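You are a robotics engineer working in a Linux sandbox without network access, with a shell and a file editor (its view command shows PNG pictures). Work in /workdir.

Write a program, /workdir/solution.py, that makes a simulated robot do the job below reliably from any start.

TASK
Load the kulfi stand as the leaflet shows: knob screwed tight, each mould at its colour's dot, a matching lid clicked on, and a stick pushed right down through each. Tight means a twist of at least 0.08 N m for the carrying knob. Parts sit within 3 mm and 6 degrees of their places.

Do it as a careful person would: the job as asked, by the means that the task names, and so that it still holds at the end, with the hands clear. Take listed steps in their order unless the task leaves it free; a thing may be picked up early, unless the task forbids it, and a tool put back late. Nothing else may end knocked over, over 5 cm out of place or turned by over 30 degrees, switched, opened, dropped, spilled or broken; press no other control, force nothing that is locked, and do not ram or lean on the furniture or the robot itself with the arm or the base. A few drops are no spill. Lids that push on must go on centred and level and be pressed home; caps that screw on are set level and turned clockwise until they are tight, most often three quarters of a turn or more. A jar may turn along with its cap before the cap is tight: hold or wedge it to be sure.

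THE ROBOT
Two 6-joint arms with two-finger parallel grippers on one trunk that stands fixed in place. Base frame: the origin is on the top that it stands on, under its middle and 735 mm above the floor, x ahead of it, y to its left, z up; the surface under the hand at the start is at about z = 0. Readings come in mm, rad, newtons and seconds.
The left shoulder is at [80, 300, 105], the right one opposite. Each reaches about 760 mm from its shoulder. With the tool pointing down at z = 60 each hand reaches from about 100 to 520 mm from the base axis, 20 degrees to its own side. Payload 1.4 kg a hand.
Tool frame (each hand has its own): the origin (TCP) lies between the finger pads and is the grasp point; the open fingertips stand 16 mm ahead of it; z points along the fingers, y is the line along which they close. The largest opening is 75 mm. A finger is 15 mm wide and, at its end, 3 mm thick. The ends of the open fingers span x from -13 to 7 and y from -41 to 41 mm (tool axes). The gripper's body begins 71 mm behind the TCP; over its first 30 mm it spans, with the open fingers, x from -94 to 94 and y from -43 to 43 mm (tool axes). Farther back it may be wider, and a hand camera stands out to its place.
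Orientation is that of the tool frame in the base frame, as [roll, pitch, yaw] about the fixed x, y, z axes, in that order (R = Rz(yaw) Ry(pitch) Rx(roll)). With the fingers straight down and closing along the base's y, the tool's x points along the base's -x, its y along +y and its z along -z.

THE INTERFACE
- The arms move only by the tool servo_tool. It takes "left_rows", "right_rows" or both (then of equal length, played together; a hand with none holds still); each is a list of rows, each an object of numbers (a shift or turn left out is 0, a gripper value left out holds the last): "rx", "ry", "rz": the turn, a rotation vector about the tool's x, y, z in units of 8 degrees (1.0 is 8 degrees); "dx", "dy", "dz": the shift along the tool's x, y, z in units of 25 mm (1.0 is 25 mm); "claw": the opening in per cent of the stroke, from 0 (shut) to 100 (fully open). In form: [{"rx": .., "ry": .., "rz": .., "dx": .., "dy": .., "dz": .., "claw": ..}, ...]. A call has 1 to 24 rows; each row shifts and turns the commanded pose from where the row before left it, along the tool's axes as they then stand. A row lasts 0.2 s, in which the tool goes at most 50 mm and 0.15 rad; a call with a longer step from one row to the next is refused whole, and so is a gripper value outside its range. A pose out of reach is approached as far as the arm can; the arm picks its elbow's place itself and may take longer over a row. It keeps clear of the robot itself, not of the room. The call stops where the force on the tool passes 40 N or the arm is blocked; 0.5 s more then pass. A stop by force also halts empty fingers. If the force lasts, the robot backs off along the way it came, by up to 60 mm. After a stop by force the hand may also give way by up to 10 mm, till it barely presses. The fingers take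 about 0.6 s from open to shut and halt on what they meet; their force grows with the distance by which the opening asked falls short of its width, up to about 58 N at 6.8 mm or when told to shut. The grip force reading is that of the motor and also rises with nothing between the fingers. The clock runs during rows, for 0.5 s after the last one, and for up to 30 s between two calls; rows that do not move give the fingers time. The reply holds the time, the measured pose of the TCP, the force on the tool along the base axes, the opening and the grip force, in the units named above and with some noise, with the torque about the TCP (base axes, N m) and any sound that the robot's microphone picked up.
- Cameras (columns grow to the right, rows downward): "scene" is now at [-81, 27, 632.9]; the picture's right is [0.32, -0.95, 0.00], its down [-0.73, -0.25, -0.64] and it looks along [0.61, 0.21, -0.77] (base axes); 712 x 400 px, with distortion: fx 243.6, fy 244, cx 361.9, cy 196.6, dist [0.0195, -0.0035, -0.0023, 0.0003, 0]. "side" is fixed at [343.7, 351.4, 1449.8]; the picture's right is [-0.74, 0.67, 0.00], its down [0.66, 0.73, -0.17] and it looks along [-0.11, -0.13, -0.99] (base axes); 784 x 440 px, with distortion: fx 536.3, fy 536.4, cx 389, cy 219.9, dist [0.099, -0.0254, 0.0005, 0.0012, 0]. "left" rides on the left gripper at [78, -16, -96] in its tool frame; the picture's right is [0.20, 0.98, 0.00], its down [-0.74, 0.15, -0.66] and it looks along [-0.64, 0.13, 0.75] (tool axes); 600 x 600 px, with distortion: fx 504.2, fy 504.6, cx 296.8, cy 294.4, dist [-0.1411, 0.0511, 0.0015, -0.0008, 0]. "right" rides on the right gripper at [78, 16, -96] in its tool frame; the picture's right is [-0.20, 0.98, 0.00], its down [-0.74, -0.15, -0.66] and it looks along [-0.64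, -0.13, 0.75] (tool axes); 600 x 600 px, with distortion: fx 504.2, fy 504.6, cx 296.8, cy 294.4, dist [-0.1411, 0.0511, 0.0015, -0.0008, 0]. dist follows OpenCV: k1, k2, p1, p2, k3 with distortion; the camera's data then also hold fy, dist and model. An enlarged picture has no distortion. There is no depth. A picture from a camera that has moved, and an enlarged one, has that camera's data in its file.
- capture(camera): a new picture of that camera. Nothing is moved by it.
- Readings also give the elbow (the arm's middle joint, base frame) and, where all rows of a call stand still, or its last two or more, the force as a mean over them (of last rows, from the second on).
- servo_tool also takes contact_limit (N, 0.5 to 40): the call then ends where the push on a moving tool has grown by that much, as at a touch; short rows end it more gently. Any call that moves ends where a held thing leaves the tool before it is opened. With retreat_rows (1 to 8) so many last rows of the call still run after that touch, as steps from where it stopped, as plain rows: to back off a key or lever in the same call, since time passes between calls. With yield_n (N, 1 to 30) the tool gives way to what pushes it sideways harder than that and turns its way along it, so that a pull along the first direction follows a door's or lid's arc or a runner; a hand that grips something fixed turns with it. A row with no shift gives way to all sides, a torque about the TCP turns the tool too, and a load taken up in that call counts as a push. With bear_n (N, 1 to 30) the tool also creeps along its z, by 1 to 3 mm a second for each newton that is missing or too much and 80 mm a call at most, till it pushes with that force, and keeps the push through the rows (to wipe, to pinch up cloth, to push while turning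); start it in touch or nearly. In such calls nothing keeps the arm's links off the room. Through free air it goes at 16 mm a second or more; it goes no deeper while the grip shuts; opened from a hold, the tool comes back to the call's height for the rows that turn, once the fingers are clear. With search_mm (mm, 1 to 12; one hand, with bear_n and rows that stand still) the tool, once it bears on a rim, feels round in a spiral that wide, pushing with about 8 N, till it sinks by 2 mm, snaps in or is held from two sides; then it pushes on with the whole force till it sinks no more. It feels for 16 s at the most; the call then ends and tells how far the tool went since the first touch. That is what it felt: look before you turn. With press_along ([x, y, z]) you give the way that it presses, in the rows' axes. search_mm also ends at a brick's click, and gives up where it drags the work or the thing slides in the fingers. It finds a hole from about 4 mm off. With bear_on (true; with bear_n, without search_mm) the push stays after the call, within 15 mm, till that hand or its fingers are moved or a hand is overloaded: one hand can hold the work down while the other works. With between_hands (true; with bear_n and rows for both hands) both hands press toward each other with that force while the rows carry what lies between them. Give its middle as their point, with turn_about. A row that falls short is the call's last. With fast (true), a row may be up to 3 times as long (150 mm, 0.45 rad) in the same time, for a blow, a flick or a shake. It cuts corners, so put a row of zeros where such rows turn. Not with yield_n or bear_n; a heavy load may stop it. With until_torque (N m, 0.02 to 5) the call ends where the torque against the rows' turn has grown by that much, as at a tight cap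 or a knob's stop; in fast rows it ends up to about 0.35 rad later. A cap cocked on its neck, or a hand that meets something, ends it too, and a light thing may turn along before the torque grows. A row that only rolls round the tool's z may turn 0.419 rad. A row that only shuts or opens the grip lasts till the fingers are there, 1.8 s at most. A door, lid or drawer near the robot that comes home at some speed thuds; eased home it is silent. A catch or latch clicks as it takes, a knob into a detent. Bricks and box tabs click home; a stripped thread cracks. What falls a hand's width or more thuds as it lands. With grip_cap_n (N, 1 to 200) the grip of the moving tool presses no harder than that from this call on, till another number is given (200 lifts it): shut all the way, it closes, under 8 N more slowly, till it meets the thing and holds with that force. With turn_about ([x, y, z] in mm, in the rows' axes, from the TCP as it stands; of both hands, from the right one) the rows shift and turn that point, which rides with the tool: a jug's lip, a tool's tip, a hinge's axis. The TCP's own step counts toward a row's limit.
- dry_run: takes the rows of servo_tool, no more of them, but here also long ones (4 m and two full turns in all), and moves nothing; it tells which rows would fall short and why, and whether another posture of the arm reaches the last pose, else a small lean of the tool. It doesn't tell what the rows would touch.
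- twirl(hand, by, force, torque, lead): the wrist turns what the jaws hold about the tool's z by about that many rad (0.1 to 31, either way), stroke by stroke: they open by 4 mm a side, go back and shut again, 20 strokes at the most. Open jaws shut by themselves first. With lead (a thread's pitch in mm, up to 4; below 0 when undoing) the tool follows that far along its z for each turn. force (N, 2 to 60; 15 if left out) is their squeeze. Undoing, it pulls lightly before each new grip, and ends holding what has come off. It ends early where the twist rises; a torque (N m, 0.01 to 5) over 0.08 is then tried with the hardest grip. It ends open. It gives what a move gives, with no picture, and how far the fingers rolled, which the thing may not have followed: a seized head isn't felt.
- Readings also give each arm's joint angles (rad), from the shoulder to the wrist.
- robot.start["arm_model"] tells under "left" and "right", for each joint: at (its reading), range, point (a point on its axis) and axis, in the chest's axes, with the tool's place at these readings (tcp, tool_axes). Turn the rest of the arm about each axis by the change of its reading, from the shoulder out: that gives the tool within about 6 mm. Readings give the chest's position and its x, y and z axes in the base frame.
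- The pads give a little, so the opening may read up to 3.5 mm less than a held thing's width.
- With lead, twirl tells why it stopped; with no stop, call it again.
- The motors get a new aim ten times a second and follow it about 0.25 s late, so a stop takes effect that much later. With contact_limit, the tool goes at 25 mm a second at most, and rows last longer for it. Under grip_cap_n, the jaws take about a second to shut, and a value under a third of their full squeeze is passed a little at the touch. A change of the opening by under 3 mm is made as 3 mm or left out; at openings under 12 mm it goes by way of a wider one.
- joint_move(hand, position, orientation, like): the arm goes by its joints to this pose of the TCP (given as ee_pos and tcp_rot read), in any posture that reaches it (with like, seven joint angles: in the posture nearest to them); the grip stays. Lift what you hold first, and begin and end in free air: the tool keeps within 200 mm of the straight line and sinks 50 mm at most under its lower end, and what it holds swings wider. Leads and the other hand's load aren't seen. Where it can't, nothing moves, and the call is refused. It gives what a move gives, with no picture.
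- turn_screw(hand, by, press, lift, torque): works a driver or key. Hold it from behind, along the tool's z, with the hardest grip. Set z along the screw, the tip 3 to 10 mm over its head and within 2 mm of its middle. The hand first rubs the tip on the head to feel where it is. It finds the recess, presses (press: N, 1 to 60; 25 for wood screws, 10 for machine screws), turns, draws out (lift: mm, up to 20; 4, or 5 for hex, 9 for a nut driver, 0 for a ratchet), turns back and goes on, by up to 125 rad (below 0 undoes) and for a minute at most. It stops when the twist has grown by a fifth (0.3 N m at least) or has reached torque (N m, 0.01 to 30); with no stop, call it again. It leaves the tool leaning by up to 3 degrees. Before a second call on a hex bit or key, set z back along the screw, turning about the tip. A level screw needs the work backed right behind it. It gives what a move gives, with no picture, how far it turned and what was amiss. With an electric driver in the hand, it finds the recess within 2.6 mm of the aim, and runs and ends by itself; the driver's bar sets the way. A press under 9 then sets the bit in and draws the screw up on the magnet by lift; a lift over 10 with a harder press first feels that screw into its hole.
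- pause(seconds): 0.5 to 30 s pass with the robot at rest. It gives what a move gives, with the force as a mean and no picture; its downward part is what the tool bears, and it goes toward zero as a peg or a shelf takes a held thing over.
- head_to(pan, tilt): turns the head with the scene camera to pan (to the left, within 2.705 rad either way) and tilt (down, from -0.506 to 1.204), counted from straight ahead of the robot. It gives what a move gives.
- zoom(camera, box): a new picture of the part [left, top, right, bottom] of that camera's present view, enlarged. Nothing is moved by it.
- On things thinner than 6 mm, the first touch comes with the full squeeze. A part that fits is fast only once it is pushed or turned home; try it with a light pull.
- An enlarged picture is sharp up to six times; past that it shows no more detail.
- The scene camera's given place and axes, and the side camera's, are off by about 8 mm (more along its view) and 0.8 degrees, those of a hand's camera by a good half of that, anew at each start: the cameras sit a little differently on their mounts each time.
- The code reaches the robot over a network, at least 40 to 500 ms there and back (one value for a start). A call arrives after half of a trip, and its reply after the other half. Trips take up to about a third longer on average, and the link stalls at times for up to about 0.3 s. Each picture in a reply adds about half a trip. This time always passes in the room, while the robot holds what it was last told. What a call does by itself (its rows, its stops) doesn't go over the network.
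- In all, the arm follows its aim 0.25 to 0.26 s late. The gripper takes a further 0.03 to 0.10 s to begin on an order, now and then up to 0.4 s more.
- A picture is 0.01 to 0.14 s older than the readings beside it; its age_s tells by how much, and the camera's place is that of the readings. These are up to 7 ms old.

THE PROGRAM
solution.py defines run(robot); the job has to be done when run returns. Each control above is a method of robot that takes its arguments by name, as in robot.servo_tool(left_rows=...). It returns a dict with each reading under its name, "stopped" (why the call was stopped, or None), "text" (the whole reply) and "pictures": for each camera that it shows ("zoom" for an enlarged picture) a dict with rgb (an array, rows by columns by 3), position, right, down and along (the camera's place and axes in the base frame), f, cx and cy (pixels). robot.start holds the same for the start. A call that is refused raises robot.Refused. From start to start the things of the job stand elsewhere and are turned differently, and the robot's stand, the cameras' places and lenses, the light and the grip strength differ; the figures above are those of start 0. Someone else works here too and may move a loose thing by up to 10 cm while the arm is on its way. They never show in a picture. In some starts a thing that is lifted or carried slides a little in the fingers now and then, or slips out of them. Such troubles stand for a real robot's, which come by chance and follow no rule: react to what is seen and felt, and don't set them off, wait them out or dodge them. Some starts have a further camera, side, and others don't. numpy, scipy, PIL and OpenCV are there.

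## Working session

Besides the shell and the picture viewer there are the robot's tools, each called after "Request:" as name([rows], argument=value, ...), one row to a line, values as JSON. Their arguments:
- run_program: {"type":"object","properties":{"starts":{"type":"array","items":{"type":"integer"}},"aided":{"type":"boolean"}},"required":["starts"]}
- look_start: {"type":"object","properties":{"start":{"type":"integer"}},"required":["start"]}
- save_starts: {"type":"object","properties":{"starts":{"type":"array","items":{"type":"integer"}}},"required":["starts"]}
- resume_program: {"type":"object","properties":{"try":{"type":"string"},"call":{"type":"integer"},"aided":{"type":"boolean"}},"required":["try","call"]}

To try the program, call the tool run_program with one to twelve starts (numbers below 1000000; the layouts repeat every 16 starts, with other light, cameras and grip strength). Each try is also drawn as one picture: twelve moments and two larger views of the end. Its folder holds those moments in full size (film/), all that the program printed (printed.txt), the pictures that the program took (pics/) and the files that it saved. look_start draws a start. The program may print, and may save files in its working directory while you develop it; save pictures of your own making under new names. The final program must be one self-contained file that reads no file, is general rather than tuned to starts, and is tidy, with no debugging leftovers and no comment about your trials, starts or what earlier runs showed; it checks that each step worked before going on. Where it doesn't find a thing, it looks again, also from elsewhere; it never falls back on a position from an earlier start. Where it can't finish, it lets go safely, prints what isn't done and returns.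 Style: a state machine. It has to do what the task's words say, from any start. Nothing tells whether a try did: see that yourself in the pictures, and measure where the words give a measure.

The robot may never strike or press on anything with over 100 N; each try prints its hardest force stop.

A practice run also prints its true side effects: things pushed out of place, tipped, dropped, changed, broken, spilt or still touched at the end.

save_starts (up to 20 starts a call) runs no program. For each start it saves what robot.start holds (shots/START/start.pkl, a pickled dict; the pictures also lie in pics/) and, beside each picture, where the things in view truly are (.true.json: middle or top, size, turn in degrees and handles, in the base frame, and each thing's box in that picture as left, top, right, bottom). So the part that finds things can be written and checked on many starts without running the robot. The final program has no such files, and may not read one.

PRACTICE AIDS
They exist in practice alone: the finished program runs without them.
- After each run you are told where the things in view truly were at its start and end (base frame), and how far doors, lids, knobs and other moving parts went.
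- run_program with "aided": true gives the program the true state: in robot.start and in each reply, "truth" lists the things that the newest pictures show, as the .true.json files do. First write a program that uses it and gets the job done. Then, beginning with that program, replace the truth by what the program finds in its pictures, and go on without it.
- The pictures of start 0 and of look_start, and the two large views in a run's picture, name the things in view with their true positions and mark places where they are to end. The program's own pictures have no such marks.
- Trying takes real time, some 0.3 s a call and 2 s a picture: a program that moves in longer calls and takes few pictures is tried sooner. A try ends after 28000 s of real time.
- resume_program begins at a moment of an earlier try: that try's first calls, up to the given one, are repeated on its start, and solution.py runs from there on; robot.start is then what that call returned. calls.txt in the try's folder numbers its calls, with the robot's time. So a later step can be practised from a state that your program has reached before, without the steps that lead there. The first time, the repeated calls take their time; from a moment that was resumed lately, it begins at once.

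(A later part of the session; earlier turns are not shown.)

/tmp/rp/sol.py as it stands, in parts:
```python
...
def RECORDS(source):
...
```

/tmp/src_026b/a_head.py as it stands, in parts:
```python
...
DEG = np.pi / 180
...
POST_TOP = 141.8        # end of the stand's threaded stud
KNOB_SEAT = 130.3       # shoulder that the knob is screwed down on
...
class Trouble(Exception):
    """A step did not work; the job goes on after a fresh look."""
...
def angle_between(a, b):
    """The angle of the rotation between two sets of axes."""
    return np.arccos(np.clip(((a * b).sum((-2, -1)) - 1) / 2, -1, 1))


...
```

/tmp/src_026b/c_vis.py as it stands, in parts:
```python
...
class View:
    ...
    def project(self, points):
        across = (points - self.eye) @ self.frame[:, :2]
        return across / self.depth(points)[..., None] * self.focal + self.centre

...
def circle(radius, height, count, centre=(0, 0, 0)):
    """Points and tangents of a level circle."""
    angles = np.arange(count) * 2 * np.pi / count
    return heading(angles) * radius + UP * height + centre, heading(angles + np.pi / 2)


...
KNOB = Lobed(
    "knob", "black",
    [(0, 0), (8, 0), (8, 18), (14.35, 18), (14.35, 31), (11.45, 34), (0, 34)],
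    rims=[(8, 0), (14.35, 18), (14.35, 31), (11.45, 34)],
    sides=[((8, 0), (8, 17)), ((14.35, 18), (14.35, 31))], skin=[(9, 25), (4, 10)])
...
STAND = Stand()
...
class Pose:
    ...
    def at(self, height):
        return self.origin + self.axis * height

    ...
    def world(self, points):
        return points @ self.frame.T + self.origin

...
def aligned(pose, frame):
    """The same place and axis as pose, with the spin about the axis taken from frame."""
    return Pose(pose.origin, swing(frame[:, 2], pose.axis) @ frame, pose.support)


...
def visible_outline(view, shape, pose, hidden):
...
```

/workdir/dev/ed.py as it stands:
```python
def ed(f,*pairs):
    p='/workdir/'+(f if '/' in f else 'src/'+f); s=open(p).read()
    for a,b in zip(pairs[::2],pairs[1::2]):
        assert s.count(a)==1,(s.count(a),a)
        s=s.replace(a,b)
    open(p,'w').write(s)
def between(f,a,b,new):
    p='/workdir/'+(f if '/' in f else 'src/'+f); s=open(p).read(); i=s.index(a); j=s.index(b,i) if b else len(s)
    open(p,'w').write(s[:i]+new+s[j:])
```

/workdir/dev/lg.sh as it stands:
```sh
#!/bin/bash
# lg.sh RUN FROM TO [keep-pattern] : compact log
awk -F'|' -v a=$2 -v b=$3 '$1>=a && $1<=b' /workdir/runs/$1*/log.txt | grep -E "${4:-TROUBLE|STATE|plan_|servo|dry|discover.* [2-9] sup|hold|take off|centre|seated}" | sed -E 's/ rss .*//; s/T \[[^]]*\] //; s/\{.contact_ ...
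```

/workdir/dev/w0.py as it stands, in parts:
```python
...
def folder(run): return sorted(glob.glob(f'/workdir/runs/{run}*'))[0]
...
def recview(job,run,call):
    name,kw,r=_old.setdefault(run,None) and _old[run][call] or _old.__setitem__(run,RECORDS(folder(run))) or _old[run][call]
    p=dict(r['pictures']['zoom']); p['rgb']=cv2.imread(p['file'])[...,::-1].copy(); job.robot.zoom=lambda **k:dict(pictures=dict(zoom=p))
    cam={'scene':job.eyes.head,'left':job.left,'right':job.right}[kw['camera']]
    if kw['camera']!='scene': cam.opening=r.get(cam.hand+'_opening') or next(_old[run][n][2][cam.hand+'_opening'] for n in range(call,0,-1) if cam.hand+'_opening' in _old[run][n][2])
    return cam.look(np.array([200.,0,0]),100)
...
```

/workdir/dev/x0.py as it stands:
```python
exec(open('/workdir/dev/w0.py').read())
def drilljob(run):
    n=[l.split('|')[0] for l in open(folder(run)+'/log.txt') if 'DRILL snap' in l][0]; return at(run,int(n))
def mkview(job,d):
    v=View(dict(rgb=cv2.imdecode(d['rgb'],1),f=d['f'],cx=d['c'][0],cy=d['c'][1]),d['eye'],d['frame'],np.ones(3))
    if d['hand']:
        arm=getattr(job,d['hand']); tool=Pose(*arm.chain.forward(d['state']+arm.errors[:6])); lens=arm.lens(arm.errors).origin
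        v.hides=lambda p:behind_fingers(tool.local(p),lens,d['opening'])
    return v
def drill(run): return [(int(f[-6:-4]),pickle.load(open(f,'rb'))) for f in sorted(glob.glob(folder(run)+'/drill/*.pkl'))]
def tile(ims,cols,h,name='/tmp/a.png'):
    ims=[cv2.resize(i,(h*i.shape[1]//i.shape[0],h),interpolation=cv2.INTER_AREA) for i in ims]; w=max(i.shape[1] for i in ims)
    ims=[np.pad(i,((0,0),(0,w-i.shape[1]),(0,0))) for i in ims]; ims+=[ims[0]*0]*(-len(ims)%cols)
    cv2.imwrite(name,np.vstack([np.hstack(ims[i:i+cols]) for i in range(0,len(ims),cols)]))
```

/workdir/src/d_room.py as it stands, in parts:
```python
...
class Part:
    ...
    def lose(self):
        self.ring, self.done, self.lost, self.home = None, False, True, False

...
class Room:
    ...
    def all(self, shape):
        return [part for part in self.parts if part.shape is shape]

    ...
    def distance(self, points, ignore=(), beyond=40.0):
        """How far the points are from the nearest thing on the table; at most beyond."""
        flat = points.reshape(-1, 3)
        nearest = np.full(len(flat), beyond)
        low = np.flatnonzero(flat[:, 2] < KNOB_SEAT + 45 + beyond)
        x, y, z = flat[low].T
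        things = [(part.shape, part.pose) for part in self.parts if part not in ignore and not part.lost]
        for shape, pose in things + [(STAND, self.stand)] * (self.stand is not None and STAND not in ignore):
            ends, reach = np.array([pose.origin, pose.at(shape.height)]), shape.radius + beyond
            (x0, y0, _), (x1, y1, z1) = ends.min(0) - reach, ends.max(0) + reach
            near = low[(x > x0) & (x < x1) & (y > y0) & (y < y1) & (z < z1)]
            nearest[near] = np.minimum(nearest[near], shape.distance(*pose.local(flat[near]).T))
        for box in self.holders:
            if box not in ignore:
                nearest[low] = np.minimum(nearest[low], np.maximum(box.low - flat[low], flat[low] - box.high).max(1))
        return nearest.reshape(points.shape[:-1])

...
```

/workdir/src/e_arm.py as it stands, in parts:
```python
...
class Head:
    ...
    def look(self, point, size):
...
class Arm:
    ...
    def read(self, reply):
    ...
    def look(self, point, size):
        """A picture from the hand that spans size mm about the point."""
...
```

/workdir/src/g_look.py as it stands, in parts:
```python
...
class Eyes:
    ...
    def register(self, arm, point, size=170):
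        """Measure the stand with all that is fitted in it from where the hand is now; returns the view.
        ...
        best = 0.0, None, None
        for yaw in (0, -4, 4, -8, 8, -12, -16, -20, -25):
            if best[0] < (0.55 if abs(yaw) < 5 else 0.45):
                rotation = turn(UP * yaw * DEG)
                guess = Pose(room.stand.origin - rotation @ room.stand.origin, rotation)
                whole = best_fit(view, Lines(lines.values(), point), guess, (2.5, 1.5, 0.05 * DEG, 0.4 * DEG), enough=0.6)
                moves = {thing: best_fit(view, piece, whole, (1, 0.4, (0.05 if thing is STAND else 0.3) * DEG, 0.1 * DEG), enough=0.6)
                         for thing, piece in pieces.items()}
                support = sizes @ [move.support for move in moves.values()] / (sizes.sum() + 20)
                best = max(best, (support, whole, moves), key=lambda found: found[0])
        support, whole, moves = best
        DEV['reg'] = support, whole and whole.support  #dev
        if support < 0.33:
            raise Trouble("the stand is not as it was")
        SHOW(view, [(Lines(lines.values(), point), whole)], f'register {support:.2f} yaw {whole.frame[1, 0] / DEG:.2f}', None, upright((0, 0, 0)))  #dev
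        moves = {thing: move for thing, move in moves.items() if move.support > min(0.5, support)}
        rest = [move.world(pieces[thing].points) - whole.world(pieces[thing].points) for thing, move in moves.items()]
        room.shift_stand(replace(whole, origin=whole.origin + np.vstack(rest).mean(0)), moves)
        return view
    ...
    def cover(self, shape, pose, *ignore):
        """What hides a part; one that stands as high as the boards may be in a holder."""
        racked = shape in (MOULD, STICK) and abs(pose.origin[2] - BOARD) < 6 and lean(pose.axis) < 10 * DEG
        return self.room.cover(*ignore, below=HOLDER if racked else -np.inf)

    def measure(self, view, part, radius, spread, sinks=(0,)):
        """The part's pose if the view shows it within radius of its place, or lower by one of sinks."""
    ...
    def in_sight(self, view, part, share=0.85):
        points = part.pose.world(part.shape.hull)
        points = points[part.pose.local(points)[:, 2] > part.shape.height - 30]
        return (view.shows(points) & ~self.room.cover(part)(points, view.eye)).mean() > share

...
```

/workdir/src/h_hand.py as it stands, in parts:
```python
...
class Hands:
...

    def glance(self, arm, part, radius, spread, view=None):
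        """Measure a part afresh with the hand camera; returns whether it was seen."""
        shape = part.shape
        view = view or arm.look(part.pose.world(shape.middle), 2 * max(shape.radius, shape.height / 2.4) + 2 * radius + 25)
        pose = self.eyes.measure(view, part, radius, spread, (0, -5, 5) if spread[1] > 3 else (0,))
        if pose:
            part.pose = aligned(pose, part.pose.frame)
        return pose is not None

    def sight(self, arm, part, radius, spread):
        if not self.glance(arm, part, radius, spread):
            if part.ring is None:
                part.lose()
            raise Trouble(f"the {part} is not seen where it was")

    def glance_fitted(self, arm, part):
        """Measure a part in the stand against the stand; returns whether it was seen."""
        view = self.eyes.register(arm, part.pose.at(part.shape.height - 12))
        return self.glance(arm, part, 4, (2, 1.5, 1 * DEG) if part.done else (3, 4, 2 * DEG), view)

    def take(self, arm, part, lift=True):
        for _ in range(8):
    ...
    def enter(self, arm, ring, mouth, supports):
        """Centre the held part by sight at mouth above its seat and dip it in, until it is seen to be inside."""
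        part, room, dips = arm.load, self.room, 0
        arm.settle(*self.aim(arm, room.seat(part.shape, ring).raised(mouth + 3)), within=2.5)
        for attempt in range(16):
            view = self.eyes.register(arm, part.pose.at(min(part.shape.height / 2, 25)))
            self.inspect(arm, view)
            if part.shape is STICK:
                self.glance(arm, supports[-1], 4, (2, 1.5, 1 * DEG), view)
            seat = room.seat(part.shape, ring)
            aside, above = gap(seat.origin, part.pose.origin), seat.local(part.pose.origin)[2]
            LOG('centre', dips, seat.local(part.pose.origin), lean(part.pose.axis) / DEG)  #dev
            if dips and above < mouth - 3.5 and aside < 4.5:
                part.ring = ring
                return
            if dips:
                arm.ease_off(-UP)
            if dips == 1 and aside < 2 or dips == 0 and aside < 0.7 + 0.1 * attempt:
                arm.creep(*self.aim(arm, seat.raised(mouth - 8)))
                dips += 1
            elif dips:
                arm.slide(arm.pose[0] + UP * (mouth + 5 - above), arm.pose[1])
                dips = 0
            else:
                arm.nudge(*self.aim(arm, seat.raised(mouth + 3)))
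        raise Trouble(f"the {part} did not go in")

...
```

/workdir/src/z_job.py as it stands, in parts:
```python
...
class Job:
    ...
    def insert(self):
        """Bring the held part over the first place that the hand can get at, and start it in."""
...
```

```bash
cd /workdir && awk -F'|' '$1>=298 && $1<=535' runs/028_start60/log.txt | grep -E "see (register|stand|knob)|STATE|TROUBLE" | cut -c1-150 | awk '{ if ($0 ~ /register/ && $0 !~ /yaw -?0\./) print; else if ($0 !~ /register/) print; else n++ }' | head -70; grep -n "stand" runs/028_start60/log.txt | head -5 | cut -c1-200; cat runs/028_start60/printed.txt | tail -30 | cut -c1-250
```

```text
298|518 TROUBLE the pink mould did not go in
298|518 STATE recover rss 321 peak 341 cpu 54
304|528 see stand sup 0.74 [ 267.91 -188.23   65.84] lean 0.53
304|528 STATE check rss 321 peak 341 cpu 55
311|538 see knob False sup 0.0 [ 270.97 -190.01  129.1 ] lean 0.19 d [0. 0. 0.]
311|538 see knob False sup 0.0 [ 270.97 -190.01  129.1 ] lean 0.19 d [0. 0. 0.]
311|538 see knob False sup 0.0 [ 270.97 -190.01  129.1 ] lean 0.19 d [ 0.  0. -0.]
311|538 STATE choose rss 327 peak 341 cpu 56
311|538 STATE fetch rss 327 peak 341 cpu 56
311|538 STATE insert rss 327 peak 341 cpu 56
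316|544 see register 0.50 yaw -8.25 sup 0.55 [29.13 37.34  1.77] lean 0.0 d [ 2.85 -8.27  1.76]
320|548 see register 0.65 yaw -4.01 sup 0.75 [14.22 18.61 -0.06] lean 0.0 d [ 1.6  -4.17 -0.04]
353|575 TROUBLE the pink mould did not go in
353|575 STATE recover rss 327 peak 341 cpu 61
359|585 see stand sup 0.74 [ 268.12 -188.33   65.74] lean 0.55
359|585 STATE check rss 327 peak 341 cpu 62
367|597 see knob False sup 0.0 [ 270.96 -189.14  129.82] lean 0.07 d [0. 0. 0.]
367|597 see knob False sup 0.0 [ 270.96 -189.14  129.82] lean 0.07 d [ 0.  0. -0.]
367|597 see knob False sup 0.0 [ 270.96 -189.14  129.82] lean 0.07 d [0. 0. 0.]
367|597 STATE choose rss 328 peak 341 cpu 64
367|597 STATE fetch rss 328 peak 341 cpu 64
367|597 STATE insert rss 328 peak 341 cpu 64
373|604 see register 0.53 yaw -8.14 sup 0.6 [28.76 35.52  0.82] lean 0.0 d [ 2.89 -9.58  0.81]
375|606 see register 0.58 yaw -3.97 sup 0.69 [13.98 18.56 -0.19] lean 0.0 d [ 1.5  -4.07 -0.18]
408|632 TROUBLE the pink mould did not go in
408|632 STATE recover rss 328 peak 341 cpu 69
415|643 see stand sup 0.74 [ 268.12 -188.33   65.76] lean 0.55
415|643 STATE check rss 328 peak 341 cpu 69
423|654 see knob False sup 0.0 [ 271.25 -189.79  129.51] lean 0.13 d [0. 0. 0.]
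423|654 see knob False sup 0.0 [ 271.25 -189.79  129.51] lean 0.13 d [0. 0. 0.]
423|654 see knob False sup 0.0 [ 271.25 -189.79  129.51] lean 0.13 d [ 0.  0. -0.]
423|654 STATE choose rss 328 peak 341 cpu 70
423|654 STATE fetch rss 328 peak 341 cpu 70
423|654 STATE insert rss 328 peak 341 cpu 70
429|662 see register 0.55 yaw -8.13 sup 0.63 [28.14 37.49  1.34] lean 0.0 d [ 2.28 -7.42  1.34]
431|663 see register 0.61 yaw -3.95 sup 0.72 [14.7  16.98 -0.05] lean 0.0 d [ 2.37 -5.36 -0.03]
464|690 TROUBLE the pink mould did not go in
464|690 STATE recover rss 328 peak 341 cpu 76
470|700 see stand sup 0.74 [ 268.06 -188.21   65.66] lean 0.55
470|700 STATE check rss 328 peak 341 cpu 77
478|712 see knob False sup 0.0 [ 271.11 -190.46  129.28] lean 0.12 d [0. 0. 0.]
478|712 see knob False sup 0.0 [ 271.11 -190.46  129.28] lean 0.12 d [0. 0. 0.]
478|712 see knob False sup 0.0 [ 271.11 -190.46  129.28] lean 0.12 d [ 0. -0.  0.]
478|712 STATE choose rss 328 peak 341 cpu 78
478|712 STATE fetch rss 328 peak 341 cpu 78
478|712 STATE insert rss 328 peak 341 cpu 78
484|719 see register 0.56 yaw -8.10 sup 0.62 [29.05 37.66  1.36] lean 0.0 d [ 3.11 -7.1   1.37]
488|722 see register 0.68 yaw -3.93 sup 0.77 [14.03 18.11 -0.21] lean 0.0 d [ 1.66 -4.12 -0.18]
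519|748 TROUBLE the pink mould did not go in
519|748 STATE recover rss 328 peak 341 cpu 83
526|759 see stand sup 0.74 [ 268.21 -188.38   65.6 ] lean 0.51
526|759 STATE check rss 328 peak 341 cpu 84
534|771 see knob False sup 0.0 [ 270.65 -189.9   129.46] lean 0.05 d [0. 0. 0.]
534|771 see knob False sup 0.0 [ 270.65 -189.9   129.46] lean 0.05 d [0. 0. 0.]
534|771 see knob False sup 0.0 [ 270.65 -189.9   129.46] lean 0.05 d [ 0.  0. -0.]
534|771 STATE choose rss 328 peak 341 cpu 85
534|771 STATE fetch rss 328 peak 341 cpu 85
534|771 STATE insert rss 328 peak 341 cpu 85
9:9|11 see stand sup 0.79 [ 272.9  -190.7    81.25] lean 0.55
10:10|11 see stand sup 0.87 [ 272.77 -190.79   81.22] lean 0.39
11:10|11 calib n 1 rms 0.41 stand [ 271.33 -192.47   63.  ] [-0.  0.  0.  0. -0.  0. -0.  0.  0.  0.  0.  0.  0.  0.  0.] [0. 0. 0. 0. 0. 0. 0. 0. 0. 0. 0. 0. 0. 0. 0.]  levels [] rss 131 peak 132 cpu
53:16|22 see stand sup 0.84 [ 285.92 -177.89   65.53] lean 3.66
55:18|25 see stand sup 0.84 [ 287.58 -176.17   62.87] lean 3.87
insert: the pink mould did not go in
insert: the pink mould did not go in
insert: the pink mould did not go in
insert: the pink mould did not go in
insert: the pink mould did not go in
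The kulfi stand is loaded.
```

```bash
cd /workdir && cat src/c_vis.py
```

```text
# ---------------------------------------------------------------- pictures

def camera_pose(picture):
    axes = np.column_stack([picture["right"], picture["down"], picture["along"]])
    return np.array(picture["position"], float), Rotation.from_matrix(axes).as_matrix()


def sample(image, pixels):
    """The image's values at an array of sub-pixel places; zero outside."""
    flat = np.clip(pixels, -9, 9999).reshape(-1, 2).astype(np.float32)
    grid = np.pad(flat, ((0, -len(flat) % 256 or 256), (0, 0))).reshape(-1, 256, 2)
    values = cv2.remap(image, grid, None, cv2.INTER_LINEAR)
    return values.reshape(grid.size // 2, -1)[:len(flat)].reshape(pixels.shape[:-1] + image.shape[2:])


def edge_field(image, blur):
    """Edge strength over the grain, as a vector at twice the edge normal's angle."""
    image = cv2.GaussianBlur(image, (0, 0), blur)
    gx, gy = cv2.Scharr(image, -1, 1, 0) / 32, cv2.Scharr(image, -1, 0, 1) / 32
    field = np.dstack([(gx * gx - gy * gy).sum(2), (2 * gx * gy).sum(2)])
    size = np.sqrt(np.linalg.norm(field, axis=2, keepdims=True))
    return field / (size + 1e-3) / max(np.median(size), 0.35)


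def doubled(normals):
    x, y = normals[..., 0], normals[..., 1]
    return np.stack([x * x - y * y, 2 * x * y], -1)


FINGER_Z = [-70, -50, -37, -20, 0, 16]
FINGER_BACK, FINGER_FRONT = [-94, -64, -49, -35, -18.5, -5], [12, 11, 10, 8, 6.5, 6]
FINGER_THICK = [35, 33, 23, 10, 5, 3]


def behind_fingers(points, eye, opening):
    """Which points the fingers hide from eye, all in the tool frame."""
    z = np.arange(-70.0, 18, 3)
    share = (z - eye[2]) / np.maximum(points[..., 2:] - eye[2], 1e-6)
    x = eye[0] + share * (points[..., :1] - eye[0])
    y = np.abs(eye[1] + share * (points[..., 1:2] - eye[1])) - opening / 2
    inside = ((x > np.interp(z, FINGER_Z, FINGER_BACK) - 2) & (x < np.interp(z, FINGER_Z, FINGER_FRONT) + 2)
              & ((y > 0) | (z < -69)) & (y < np.interp(z, FINGER_Z, FINGER_THICK) + 2))
    return (inside & (share < 0.97)).any(-1)


class View:
    """An undistorted picture with its camera's pose, its edges and its colours."""

    def __init__(self, picture, eye, frame, balance, hides=None):
        self.rgb = np.ascontiguousarray(picture["rgb"])
        self.focal, self.centre = picture["f"], np.array([picture["cx"], picture["cy"]])
        self.eye, self.frame, self.hides = eye, frame, hides
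        self.balance, self.masks, self.coarse = balance, {}, {}
        self.edges = (edge_field(self.tones(), 1.0) * 32).astype(np.int16)

    def tones(self):
        return np.sqrt(self.rgb.astype(np.float32) * 255)

    def depth(self, points):
        return np.maximum((points - self.eye) @ self.frame[:, 2], 1.0)

    def project(self, points):
        across = (points - self.eye) @ self.frame[:, :2]
        return across / self.depth(points)[..., None] * self.focal + self.centre

    def covers(self, points, border=3):
        pixels = self.project(points)
        size = np.array(self.rgb.shape[1::-1])
        return ((pixels > border) & (pixels < size - 1 - border)).all(-1)

    def shows(self, points):
        """Which points are in the picture and not behind the fingers."""
        seen = self.covers(points)
        return seen if self.hides is None else seen & ~self.hides(points)

    def normals(self, points, tangents):
        along = self.project(points + 0.05 * tangents) - self.project(points)
        return unit(along[..., ::-1] * [1, -1] + 1e-12)

    def mask(self, colour):
        """How well each pixel has this colour, from 0 to 1."""
        if colour.endswith("any"):
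            return np.max([self.mask(colour.replace("any", name)) for name in FLAVOURS], 0)
        if colour not in self.masks:
            smooth = cv2.GaussianBlur(self.rgb, (0, 0), 1.0).astype(np.float32) / 255
            smooth *= self.balance.astype(np.float32) ** (1 - np.minimum.reduce(cv2.split(smooth))[..., None] ** 4)
            hue, saturation, value = cv2.split(cv2.cvtColor(smooth, cv2.COLOR_RGB2HSV))
            masks = {"black": np.clip((0.42 - value) / 0.12, 0, 1) * (saturation * value < 0.09)}
            for name, (middle, width, palest, darkest) in TINTS.items():
                off = np.abs(np.abs(np.abs(hue - middle) - 180) - 180)
                masks[name] = np.clip((width - off) / 6, 0, 1) * np.clip((saturation - palest) / 0.12, 0, 1) * (value > darkest)
            self.masks = {name: (mask * 255).astype(np.uint8) for name, mask in masks.items()}
        return self.masks[colour] / np.float32(255)

    def paint(self, colour, points):
        return sample(self.mask(colour), self.project(points))

    def depth_map(self, cells, solid, step):
        """For each pixel the depth of the nearest solid one among cells step mm apart; zero at the fingers."""
        covered = self.covers(cells)
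        cells, depths = cells[covered], np.full(self.rgb.shape[:2], 1e4, np.float32)
        column, row = self.project(cells).astype(int).T
        np.minimum.at(depths, (row, column), np.where(solid[covered], self.depth(cells), 1e4) * self.shows(cells))
        size = 1 + int(step * self.focal / self.depth(cells).mean())
        return cv2.erode(depths, np.ones((size, size)))

    def read(self, image, depths, points):
        """The image's values at the points; zero where a point lies behind what the depth map holds."""
        pixels = self.project(points)
        return sample(image, pixels) * (self.depth(points) < sample(depths, pixels) + 8)

    def rough_edges(self, points, normals, grain):
        """Edge evidence from 0 to 1 for outlines that may be off by about grain mm."""
        level = max(0, int(round(2 * np.log2(grain * self.focal / self.depth(points).mean()))))
        shrink = 2 ** (-level / 2)
        if level not in self.coarse:
            small = cv2.resize(self.tones(), None, fx=shrink, fy=shrink, interpolation=cv2.INTER_AREA)
            field = edge_field(small, 0.8)
            self.coarse[level] = field / (np.linalg.norm(field, axis=2, keepdims=True) + 4)
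        field = sample(self.coarse[level], (self.project(points) + 0.5) * shrink - 0.5)
        return (field * doubled(normals)).sum(-1)

    def nearest_edges(self, pixels, normals, reach):
        """For each outline point the offset along its normal to the likeliest edge, and a weight."""
        steps = np.arange(-np.ceil(reach.max(initial=1)) - 2, np.ceil(reach.max(initial=1)) + 3)
        field = sample(self.edges, pixels[:, None] + normals[:, None] * steps[:, None]) / 32
        strength = (field * doubled(normals)[:, None]).sum(-1)
        before, middle, after = strength[:, :-2], strength[:, 1:-1], strength[:, 2:]
        peak = (middle >= before) & (middle > after) & (middle > 1.5)
        offset = steps[1:-1] + 0.5 * (before - after) / np.minimum(before - 2 * middle + after, -1e-6)
        nearness = np.exp(-0.5 * (offset / reach[:, None]) ** 2) * (np.abs(offset) < 1.5 * reach[:, None])
        merit = np.where(peak, middle / (np.abs(middle) + 6) * nearness, 0)
        best = np.arange(len(pixels)), merit.argmax(1)
        found = merit[best] > 0
        return np.where(found, offset[best], 0), found * np.clip((middle[best] - 1) / 4, 0, 1)


# ---------------------------------------------------------------- shapes

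def circle(radius, height, count, centre=(0, 0, 0)):
    """Points and tangents of a level circle."""
    angles = np.arange(count) * 2 * np.pi / count
    return heading(angles) * radius + UP * height + centre, heading(angles + np.pi / 2)


class Turned:
    """A part that is round about its z axis, given by the corners of its half section.

    rims are the corners that show as edges, sides the slopes that show as silhouettes,
    and skin two circles that have the part's colour.
    """

    spins = (0.0,)

    def __init__(self, name, colour, section, rims, sides, skin):
        self.name, self.colour, self.sides = name, colour, sides
        self.radius, self.height = np.max(section, 0)
        self.middle, self.envelope = UP * self.height / 2, np.vstack(sides).T[::-1]
        rings = [circle(r, h, int(np.clip(4 * r, 16, 64))) for r, h in rims]
        points, tangents = (np.vstack(part) for part in zip(*rings))
        self.points = points * self.bulge(points)
        ahead = points + 0.01 * tangents
        self.tangents = unit(ahead * self.bulge(ahead) - self.points)
        self.skin = np.vstack([circle(r, h, 6)[0] for r, h in skin])
        self.hull = np.vstack([circle(r, h, 4 + int(r / 2))[0] for (r0, h0), (r1, h1) in sides
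                               for r, h in np.linspace((r0, h0), (r1, h1), 2 + int((h1 - h0) / 12))])
        solid = np.zeros((int(self.height * 10) + 21, int(self.radius * 10) + 11), np.uint8)
        corners = [(round(r * 10) if r else -9, round(h * 10) + 10) for r, h in section]
        cv2.fillPoly(solid, [np.array(corners, np.int32)], 1)
        self.solid = cv2.erode(solid, np.ones((5, 5), np.uint8))

    def bulge(self, points):
        """The factors by which the real surface lies out from the round one."""
        return 1.0

    def distance(self, x, y, z):
        """Roughly how far points in the part's frame are from it."""
        radius = np.interp(z, *self.envelope)
        return np.maximum(np.hypot(x, y) - radius - 0.5, np.abs(z - self.height / 2) - self.height / 2)

    def contains(self, points):
        points = points / self.bulge(points)
        row = np.clip(points[..., 2] * 10 + 10.5, 0, self.solid.shape[0] - 1).astype(int)
        column = np.minimum(np.hypot(points[..., 0], points[..., 1]) * 10 + 0.5, self.solid.shape[1] - 1)
        return self.solid[row, column.astype(int)] > 0

    def outline(self, eye):
        """Points and tangents of the rims and silhouettes seen from eye, in the part's frame."""
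        points, tangents = [self.points], [self.tangents]
        for (r0, h0), (r1, h1) in self.sides:
            cosine = (r0 + (r1 - r0) / (h1 - h0) * (eye[2] - h0)) / max(np.hypot(eye[0], eye[1]), 1e-6)
            count = max(4, int((h1 - h0) / 2))
            for sign in (-1, 1) if abs(cosine) < 1 else ():
                out = heading(np.arctan2(eye[1], eye[0]) + sign * np.arccos(cosine))
                start, run = out * r0 + UP * h0, out * (r1 - r0) + UP * (h1 - h0)
                line = start + np.outer((np.arange(count) + 0.5) / count, run)
                points.append(line * self.bulge(line))
                tangents.append(np.tile(unit(run), (count, 1)))
        points, tangents = np.vstack(points), np.vstack(tangents)
        rays = points[:, None] + unit(eye - points)[:, None] * np.geomspace(0.6, 110, 24)[:, None]
        seen = ~self.contains(rays).any(1)
        return points[seen], tangents[seen]


class Lobed(Turned):
    """The knob, whose head has eight lobes."""

    spins = (0.0, 15 * DEG, 30 * DEG)

    def bulge(self, points):
        wave = np.cos(8 * np.arctan2(points[..., 1:2], points[..., :1])) * (points[..., 2:] > 17.5)
        return 1 + wave * [0.049, 0.049, 0]


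class Lines:
    """A shape whose outline is the same from all sides."""

    name = "lines"  #dev
    spins = (0.0,)

    def __init__(self, lines, middle=(0, 0, 0)):
        self.points, self.tangents = (np.vstack(part) for part in zip(*lines))
        self.middle = np.array(middle, float)

    def outline(self, eye):
        return self.points, self.tangents


class Stand(Lines):
    """The stand's deck: six dots and six rings, about the point where the post leaves it."""

    COLOURS = FLAVOURS * 2
    radius, height = 94.0, POST_TOP - DECK

    def __init__(self):
        spokes = heading(np.arange(6) * np.pi / 3)
        self.dots, self.rings = spokes * DOT_CIRCLE, spokes * RING_CIRCLE
        circles = [circle(9.45, 0, 36, dot) for dot in self.dots]
        circles += [circle(r, -0.5, 30, ring) for ring in self.rings for r in (19.3, 25.5)]
        super().__init__(circles + [circle(41.8, 0, 36), circle(93.7, -45, 48), circle(1.8, self.height, 12)])

    def distance(self, x, y, z):
        """Roughly how far points in the stand's frame are from its base, cups, rings, deck and post."""
        out, angle = np.hypot(x, y), (np.arctan2(y, x) + np.pi / 6) % (np.pi / 3) - np.pi / 6
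        ring, level = np.hypot(out * np.cos(angle) - RING_CIRCLE, out * np.sin(angle)), np.abs(z + 3.5) - 2.5
        pieces = [(out - self.radius, z + 45), (np.abs(ring - 16) - 2, z + 36), (np.abs(ring - 22.4) - 3.2, level),
                  (out - 42, level), (out - 5, z - self.height)]
        return np.max(pieces, 1).min(0)


class Fingers(Lines):
    """The silhouettes of the wide open fingertips, in the tool frame."""

    EDGES = [((-4, 0, 16), (4.8, 0, 16)), ((-6.2, 0, 14.8), (-22, 0, -4.2)), ((6, 3, 13.5), (6, 6.6, -9)),
             ((6, 1.1, 15.7), (6, 2.3, 15.7))]

    def __init__(self):
        lines = [np.linspace(a, b, 14) + [0, 37.45, 0] for a, b in self.EDGES]
        lines += [line * [1, -1, 1] for line in lines]
        super().__init__([(line, unit(np.gradient(line, axis=0))) for line in lines])


LID = Turned(
    "lid", "any",
    [(4.15, 11), (22, 11), (22, 0), (24.5, 0), (24.5, 13), (9, 13), (9, 18), (6.6, 18), (4.15, 15.5)],
    rims=[(24.5, 0), (24.5, 13), (9, 13), (9, 18), (6.6, 18), (4.15, 15.5)],
    sides=[((24.5, 0), (24.5, 13))], skin=[(14, 12), (21, 7)])
MOULD = Turned(
    "mould", "any",
    [(0, 0), (12.2, 0), (20.8, 74.5), (20.8, 90), (19.6, 90), (19.6, 88), (7.2, 88), (4.4, 85.1),
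     (4.4, 10), (0, 10)],
    rims=[(12.2, 0), (20.8, 90), (19.6, 90), (19.5, 88), (7.2, 88), (4.4, 85.1)],
    sides=[((12.2, 0), (20.8, 74.5)), ((20.8, 74.5), (20.8, 90))], skin=[(16, 84), (12, 60)])
KNOB = Lobed(
    "knob", "black",
    [(0, 0), (8, 0), (8, 18), (14.35, 18), (14.35, 31), (11.45, 34), (0, 34)],
    rims=[(8, 0), (14.35, 18), (14.35, 31), (11.45, 34)],
    sides=[((8, 0), (8, 17)), ((14.35, 18), (14.35, 31))], skin=[(9, 25), (4, 10)])
STICK = Turned(
    "stick", "wood",
    [(0, 0), (2.2, 0), (3.5, 2.5), (3.5, 112.5), (2.2, 115), (0, 115)],
    rims=[(2.2, 0), (2.2, 115)],
    sides=[((3.5, 2.5), (3.5, 112.5))], skin=[(1, 58), (1, 76), (1, 93), (1, 110)])
STAND = Stand()
FINGERS = Fingers()


@dataclass
class Pose:
    """Where a shape is: its origin, its axes, and how much of its outline the picture bore out."""

    origin: np.ndarray
    frame: np.ndarray
    support: float = 0.0

    @property
    def axis(self):
        return self.frame[:, 2]

    def at(self, height):
        return self.origin + self.axis * height

    def raised(self, height):
        return Pose(self.origin + UP * height, self.frame)

    def world(self, points):
        return points @ self.frame.T + self.origin

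    def local(self, points):
        return (points - self.origin) @ self.frame


def carried(hold, tcp, frame):
    """The pose of a part that lies at hold in a tool with this pose."""
    return Pose(tcp + frame @ hold.origin, frame @ hold.frame, hold.support)


def aligned(pose, frame):
    """The same place and axis as pose, with the spin about the axis taken from frame."""
    return Pose(pose.origin, swing(frame[:, 2], pose.axis) @ frame, pose.support)


def flipped(shape, pose):
    """The same place with the shape's ends swapped."""
    return Pose(pose.at(shape.height), pose.frame * [1, -1, -1], pose.support)


def fallen(pose):
    return lean(pose.axis) > 20 * DEG


def upright(origin):
    return Pose(np.array(origin, float), np.eye(3))


def visible_outline(view, shape, pose, hidden):
    points, tangents = shape.outline(pose.local(view.eye))
    points, tangents = pose.world(points), tangents @ pose.frame.T
    seen = view.shows(points)
    if hidden is not None:
        seen &= ~hidden(points, view.eye)
    return points[seen], tangents[seen]


def fit(views, shape, guess, spread, hidden=None, reaches=(2.5, 1.8, 1.2, 0.8, 0.5, 0.4), start=None):
    """Move a shape from the guess until its outline lies on the edges of the views.

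    spread tells how far the guess is trusted: level and upward in mm, the lean and perhaps the yaw in rad.
    hidden(points, eye) tells which points other things cover.
    """
    trust = np.diag(1 / np.array([*spread, 1.0])[[0, 0, 1, 2, 2, 3]] ** 2)
    pose = start or guess
    moved = np.r_[pose.world(shape.middle) - guess.world(shape.middle), np.cross(guess.axis, pose.axis)]
    for reach in reaches:
        pivot, columns = pose.world(shape.middle), []
        for view in views:
            points, tangents = visible_outline(view, shape, pose, hidden)
            if len(points) < 12:
                continue
            pixels, normals = view.project(points), view.normals(points, tangents)
            scale = view.focal / view.depth(points)
            offsets, weights = view.nearest_edges(pixels, normals, np.maximum(reach * scale, 1.2))
            inward = -(normals * (pixels - view.centre)).sum(1) / view.focal
            slopes = np.column_stack([normals, inward]) @ view.frame.T
            columns.append((np.hstack([slopes, np.cross(points - pivot, slopes)]),
                            offsets / scale, weights, np.maximum(0.3, 1 / scale)))
        if not columns:
            return Pose(guess.origin, guess.frame, 0.0)
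        slopes, offsets, weights, tolerance = (np.concatenate(part) for part in zip(*columns))
        step = np.zeros(6)
        for _ in range(4):
            misses = (offsets - slopes @ step) / np.maximum(reach / 2, tolerance / 2)
            weighted = slopes.T * (weights / (1 + misses ** 2) / (2 * tolerance) ** 2)
            step = np.linalg.solve(weighted @ slopes + trust, weighted @ offsets - trust @ moved)
        moved += step
        rotation = turn(step[3:])
        support = np.mean(weights * (np.abs(offsets - slopes @ step) < tolerance))
        pose = Pose(pivot + step[:3] + rotation @ (pose.origin - pivot), rotation @ pose.frame, support)
    return pose


def best_fit(view, shape, guess, spread, hidden=None, enough=0.85):
    """A fit that starts afresh from places near by while it may have caught neighbouring edges."""
    starts = [Pose(guess.origin, guess.frame @ turn(UP * spin)) for spin in shape.spins]
    best = max((fit([view], shape, start, spread, hidden) for start in starts), key=lambda p: p.support)
    outward = best.world(shape.middle) - view.eye
    for nudge in (view.frame[:, 1] * 1.4, outward * 0.04, view.frame[:, 0] * 1.4):
        for origin in (best.origin + nudge, best.origin - nudge):
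            if 0.25 < best.support < enough:
                other = fit([view], shape, guess, spread, hidden, (1.2, 0.8, 0.6, 0.4), Pose(origin, best.frame))
                best = max(best, other, key=lambda p: p.support)
    return best


def grid_around(centre, radius, step):
    line = np.arange(-np.ceil(radius / step), np.ceil(radius / step) + 1) * step
    x, y = (a.ravel() for a in np.meshgrid(line, line))
    return (np.column_stack([x, y, 0 * x]) + centre)[np.hypot(x, y) <= radius + step / 2]


def scan(view, mask, shape, frame, places, hidden):
    """A rough score from 0 to 1 for the shape with these axes and its origin at each place on the mask."""
    scores = np.zeros(len(places))
    skin = shape.skin @ frame.T
    likely = np.flatnonzero(sample(mask, view.project(places[:, None] + skin[::5])).max(1) > 0.3)
    likely = likely[sample(mask, view.project(places[likely, None] + skin)).mean(1) > 0.4]
    tiles = np.unique((places[likely, :2] - places[:, :2].min(0)) // 40, axis=0, return_inverse=True)[1]
    for tile in np.unique(tiles):
        members = likely[tiles.ravel() == tile]
        middle = Pose(places[members].mean(0), frame)
        points, tangents = visible_outline(view, shape, middle, hidden)
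        if len(points) < 30:
            continue
        shifted = points + (places[members] - middle.origin)[:, None]
        evidence = view.rough_edges(shifted, view.normals(points, tangents), 1.2)
        scores[members] = evidence.sum(1) / (len(points) + 20)
    return scores


def find_stand(view, centre, radius):
    """The stand's pose from its coloured dots, or None."""
    places = grid_around(np.array([centre[0], centre[1], DECK]), radius, 4.0)
    best, guess = 0.0, None
    for yaw in np.arange(0, np.pi, 8 * DEG):
        frame = turn(UP * yaw)
        score = np.zeros(len(places))
        for dot, colour in zip(STAND.dots @ frame.T, STAND.COLOURS):
            score += view.paint(colour, places[:, None] + dot + circle(5, 0, 3)[0]).mean(1)
            score -= view.paint(colour, places[:, None] + dot * [[0.3], [1.6]]).mean(1)
        if score.max() > best:
            best, guess = score.max(), Pose(places[score.argmax()], frame)
    if best < 2.2:
        return None
    pose = fit([view], STAND, guess, (30, 30, 8 * DEG, 8 * DEG), reaches=(5, 4, 3, 2.5, 2, 1.5, 1, 0.7, 0.5, 0.4))
    return pose if pose.support > 0.4 else None
```

```bash
cd /workdir && cat > /tmp/t1.py <<'E'
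exec(open('/workdir/dev/x0.py').read())
run='028_start60'
job=at(run,256)
room=job.room
print(room.stand.origin, np.arctan2(room.stand.frame[1,0],room.stand.frame[0,0])/DEG)
R=RECORDS(folder(run))
print([ (n,R[n][0]) for n in range(256,264)])
arm=job.right
arm.read(R[260][2])
v=recview(job,run,261)
ims=[]
things=[(STAND,room.stand)]+[(p.shape,p.pose) for p in room.parts if p.done]
im=v.rgb[...,::-1].copy()
for thing,shape,pose in [(STAND, STAND, room.stand)] + [(part, part.shape, part.pose) for part in room.parts if part.done]:
    pts=visible_outline(v,shape,pose,room.cover(thing))[0]; print(thing if thing is not STAND else 'stand',len(pts))
    for u in v.project(pts): cv2.circle(im,(int(u[0]*16),int(u[1]*16)),20,(0,0,255),-1,cv2.LINE_AA,4)
ims.append(im)
job.robot.zoom
old=room.stand
import copy
arm.look=lambda *a: v
job.eyes.register(arm, job.part.pose.at(25))
im=v.rgb[...,::-1].copy()
for thing,shape,pose in [(STAND, STAND, room.stand)] + [(part, part.shape, part.pose) for part in room.parts if part.done]:
    pts=visible_outline(v,shape,pose,room.cover(thing))[0]
    for u in v.project(pts): cv2.circle(im,(int(u[0]*16),int(u[1]*16)),20,(0,0,255),-1,cv2.LINE_AA,4)
ims.append(im)
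tile(ims,2,700)
E
python3 /tmp/t1.py
```

```text
[ 267.74 -190.74   62.19] 28.303448290765736
[(256, 'zoom'), (257, 'servo_tool'), (258, 'servo_tool'), (259, 'zoom'), (260, 'servo_tool'), (261, 'zoom'), (262, 'servo_tool'), (263, 'zoom')]
stand 85
knob 119
```

View /tmp/a.png

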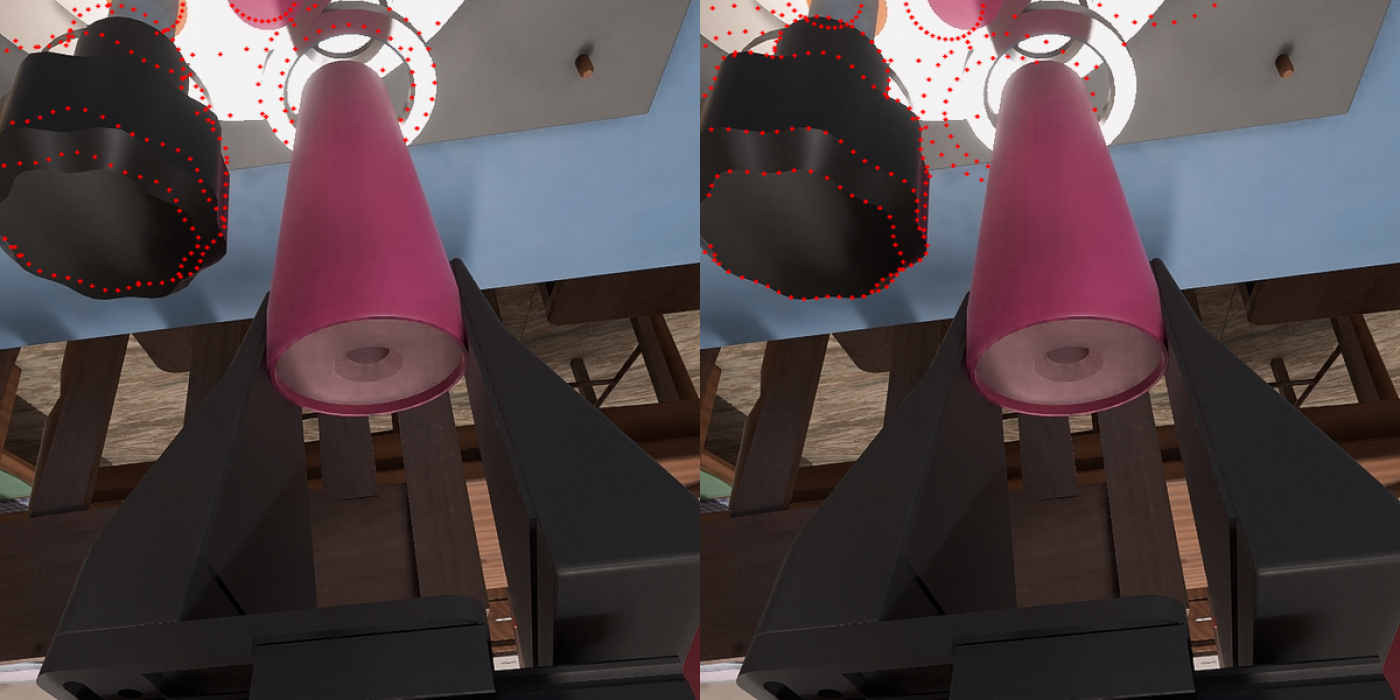

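```bash
cd /workdir && cat > /tmp/t1.py <<'E'
exec(open('/workdir/dev/x0.py').read())
run='028_start60'
job=at(run,311)
room=job.room
R=RECORDS(folder(run))
print([ (n,R[n][0]) for n in range(304,312)])
ims=[]
arm=job.right
for n in (307,309,311):
    arm.read(R[n-1][2])
    v=recview(job,run,n)
    im=v.rgb[...,::-1].copy()
    for thing,shape,pose in [(STAND, STAND, room.stand)] + [(part, part.shape, part.pose) for part in room.parts if part.done]:
        pts=visible_outline(v,shape,pose,room.cover(thing))[0]; print(thing if thing is not STAND else 'stand',len(pts))
        for u in v.project(pts): cv2.circle(im,(int(u[0]*16),int(u[1]*16)),20,(0,0,255),-1,cv2.LINE_AA,4)
    ims.append(im)
    k=room.all(KNOB)[0]
    print(job.eyes.in_sight(v,k,0.6), job.eyes.measure(v,k,5,(2,1.5,DEG)))
tile(ims,3,500)
E
python3 /tmp/t1.py
```

```text
[(304, 'zoom'), (305, 'servo_tool'), (306, 'servo_tool'), (307, 'zoom'), (308, 'servo_tool'), (309, 'zoom'), (310, 'servo_tool'), (311, 'zoom')]
stand 321
knob 109
True None
stand 321
knob 114
True None
stand 313
knob 98
True None
```

View /tmp/a.png

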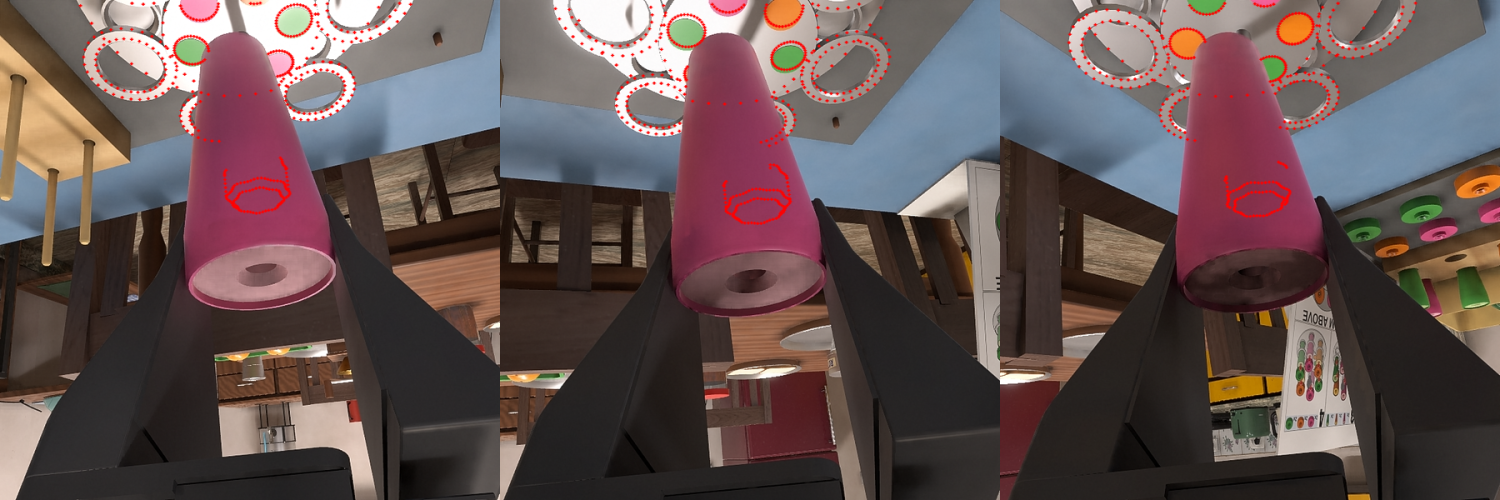

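```bash
cd /workdir
python3 - <<'E'
import sys; sys.path.insert(0,'dev')
from ed import ed, between
ed('src/h_hand.py','''        view = self.eyes.register(arm, part.pose.at(part.shape.height - 12))
        return self.glance(arm, part, 4, (2, 1.5, 1 * DEG) if part.done else (3, 4, 2 * DEG), view)
''','''        view = view or self.eyes.register(arm, part.pose.at(part.shape.height - 12))
        spread, sinks = ((2, 1.5, 1 * DEG), (0,)) if part.done else ((3, 4, 2 * DEG), (0, -5, 5))
        pose = self.eyes.measure(view, part, 4, spread, sinks)
        part.pose = pose or part.pose
        return pose is not None
''','def glance_fitted(self, arm, part):','def glance_fitted(self, arm, part, view=None):',
'self.glance(arm, supports[-1], 4, (2, 1.5, 1 * DEG), view)','self.glance_fitted(arm, supports[-1], view)')
between('src/h_hand.py','    def glance(self, arm, part, radius','    def glance_fitted','''    def sight(self, arm, part, radius, spread):
        """Measure a part afresh with the hand camera; it keeps the spin that suits the grip."""
        shape = part.shape
        view = arm.look(part.pose.world(shape.middle), 2 * max(shape.radius, shape.height / 2.4) + 2 * radius + 25)
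        pose = self.eyes.measure(view, part, radius, spread, (0, -5, 5) if spread[1] > 3 else (0,))
        if pose is None:
            if part.ring is None:
                part.lose()
            raise Trouble(f"the {part} is not seen where it was")
        part.pose = aligned(pose, part.pose.frame)

''')
ed('src/g_look.py','''                support = sizes @ [move.support for move in moves.values()] / (sizes.sum() + 20)
''','''                support = sizes @ [move.support for move in moves.values()] / (sizes.sum() + 20)
                support -= 0.008 * angle_between(whole.frame, np.eye(3)) / DEG
''')
ed('src/d_room.py','''        low = np.flatnonzero(flat[:, 2] < KNOB_SEAT + 45 + beyond)
        x, y, z = flat[low].T
        things = [(part.shape, part.pose) for part in self.parts if part not in ignore and not part.lost]
''','''        things = [(part.shape, part.pose) for part in self.parts if part not in ignore and not part.lost]
        top = max([POST_TOP] + [pose.at(shape.height)[2] for shape, pose in things])
        low = np.flatnonzero(flat[:, 2] < top + 10 + beyond)
        x, y, z = flat[low].T
''')
E
grep -n "glance" src/*.py | cut -c1-140; sed -n '/def sight/,/def take/p' src/h_hand.py; dev/lg.sh 028_start56 0 9999 "TROUBLE|STATE (recover|finish|search)|plan_grip.*pink lid" 170 | head -40
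```

```text
src/h_hand.py:120:    def glance_fitted(self, arm, part, view=None):
src/h_hand.py:204:                self.glance_fitted(arm, supports[-1], view)
src/h_hand.py:251:        if not self.glance_fitted(arm, knob):
src/z_job.py:250:            hands.glance_fitted(arm, support)
src/z_job.py:321:                if self.hands.glance_fitted(arm, part):
    def sight(self, arm, part, radius, spread):
        """Measure a part afresh with the hand camera; it keeps the spin that suits the grip."""
        shape = part.shape
        view = arm.look(part.pose.world(shape.middle), 2 * max(shape.radius, shape.height / 2.4) + 2 * radius + 25)
        pose = self.eyes.measure(view, part, radius, spread, (0, -5, 5) if spread[1] > 3 else (0,))
        if pose is None:
            if part.ring is None:
                part.lose()
            raise Trouble(f"the {part} is not seen where it was")
        part.pose = aligned(pose, part.pose.frame)

    def glance_fitted(self, arm, part, view=None):
        """Measure a part in the stand against the stand; returns whether it was seen."""
        view = view or self.eyes.register(arm, part.pose.at(part.shape.height - 12))
        spread, sinks = ((2, 1.5, 1 * DEG), (0,)) if part.done else ((3, 4, 2 * DEG), (0, -5, 5))
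        pose = self.eyes.measure(view, part, 4, spread, sinks)
        part.pose = pose or part.pose
        return pose is not None

    def take(self, arm, part, lift=True):
530|846 plan_grip pink lid cost 759.34 (7, 12.5, -54, 14)
532|850 TROUBLE the pink lid is not seen where it was
532|850 STATE recover
541|863 STATE search
563|904 plan_grip pink lid cost 684.59 (7.5, 12.5, 0, 14)
566|911 TROUBLE the left arm comes too near the robot itself
566|911 STATE recover
576|932 plan_grip pink lid cost 41.75 (7.5, 12.5, 12, 14)
596|959 plan_grip pink lid cost 42.61 (7.5, 12.5, 12, 14)
853|1277 plan_grip pink lid cost 634.67 (7, 12.5, -35, 8)
855|1282 TROUBLE the left arm comes too near the robot itself
855|1282 STATE recover
856|1283 TROUBLE the left arm comes too near the robot itself
856|1283 STATE recover
866|1303 plan_grip pink lid cost 645.1 (7, 12.5, -35, 8)
868|1308 TROUBLE the left arm comes too near the robot itself
868|1308 STATE recover
878|1328 plan_grip pink lid cost 602.79 (7, 12.5, -25, 8)
879|1332 TROUBLE the left arm comes too near the robot itself
879|1332 STATE recover
889|1352 plan_grip pink lid cost 636.45 (7, 12.5, -35, 8)
891|1360 TROUBLE the left arm comes too near the robot itself
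891|1360 STATE recover
901|1379 plan_grip pink lid cost 946.06 (7, 7, -25, 8)
903|1385 TROUBLE the left arm comes too near the robot itself
903|1385 STATE recover
913|1406 plan_grip pink lid cost 914.5 (7, 12.5, -42, 8)
923|1422 TROUBLE the hand was stopped short of the pink lid
923|1422 STATE recover
924|1424 TROUBLE the left arm comes too near the robot itself
924|1424 STATE recover
925|1425 TROUBLE the left arm comes too near the robot itself
925|1425 STATE recover
926|1426 TROUBLE the left arm comes too near the robot itself
926|1426 STATE recover
927|1427 TROUBLE the left arm comes too near the robot itself
927|1427 STATE recover
928|1428 TROUBLE the left arm comes too near the robot itself
928|1428 STATE recover
929|1429 TROUBLE the left arm comes too near the robot itself
```

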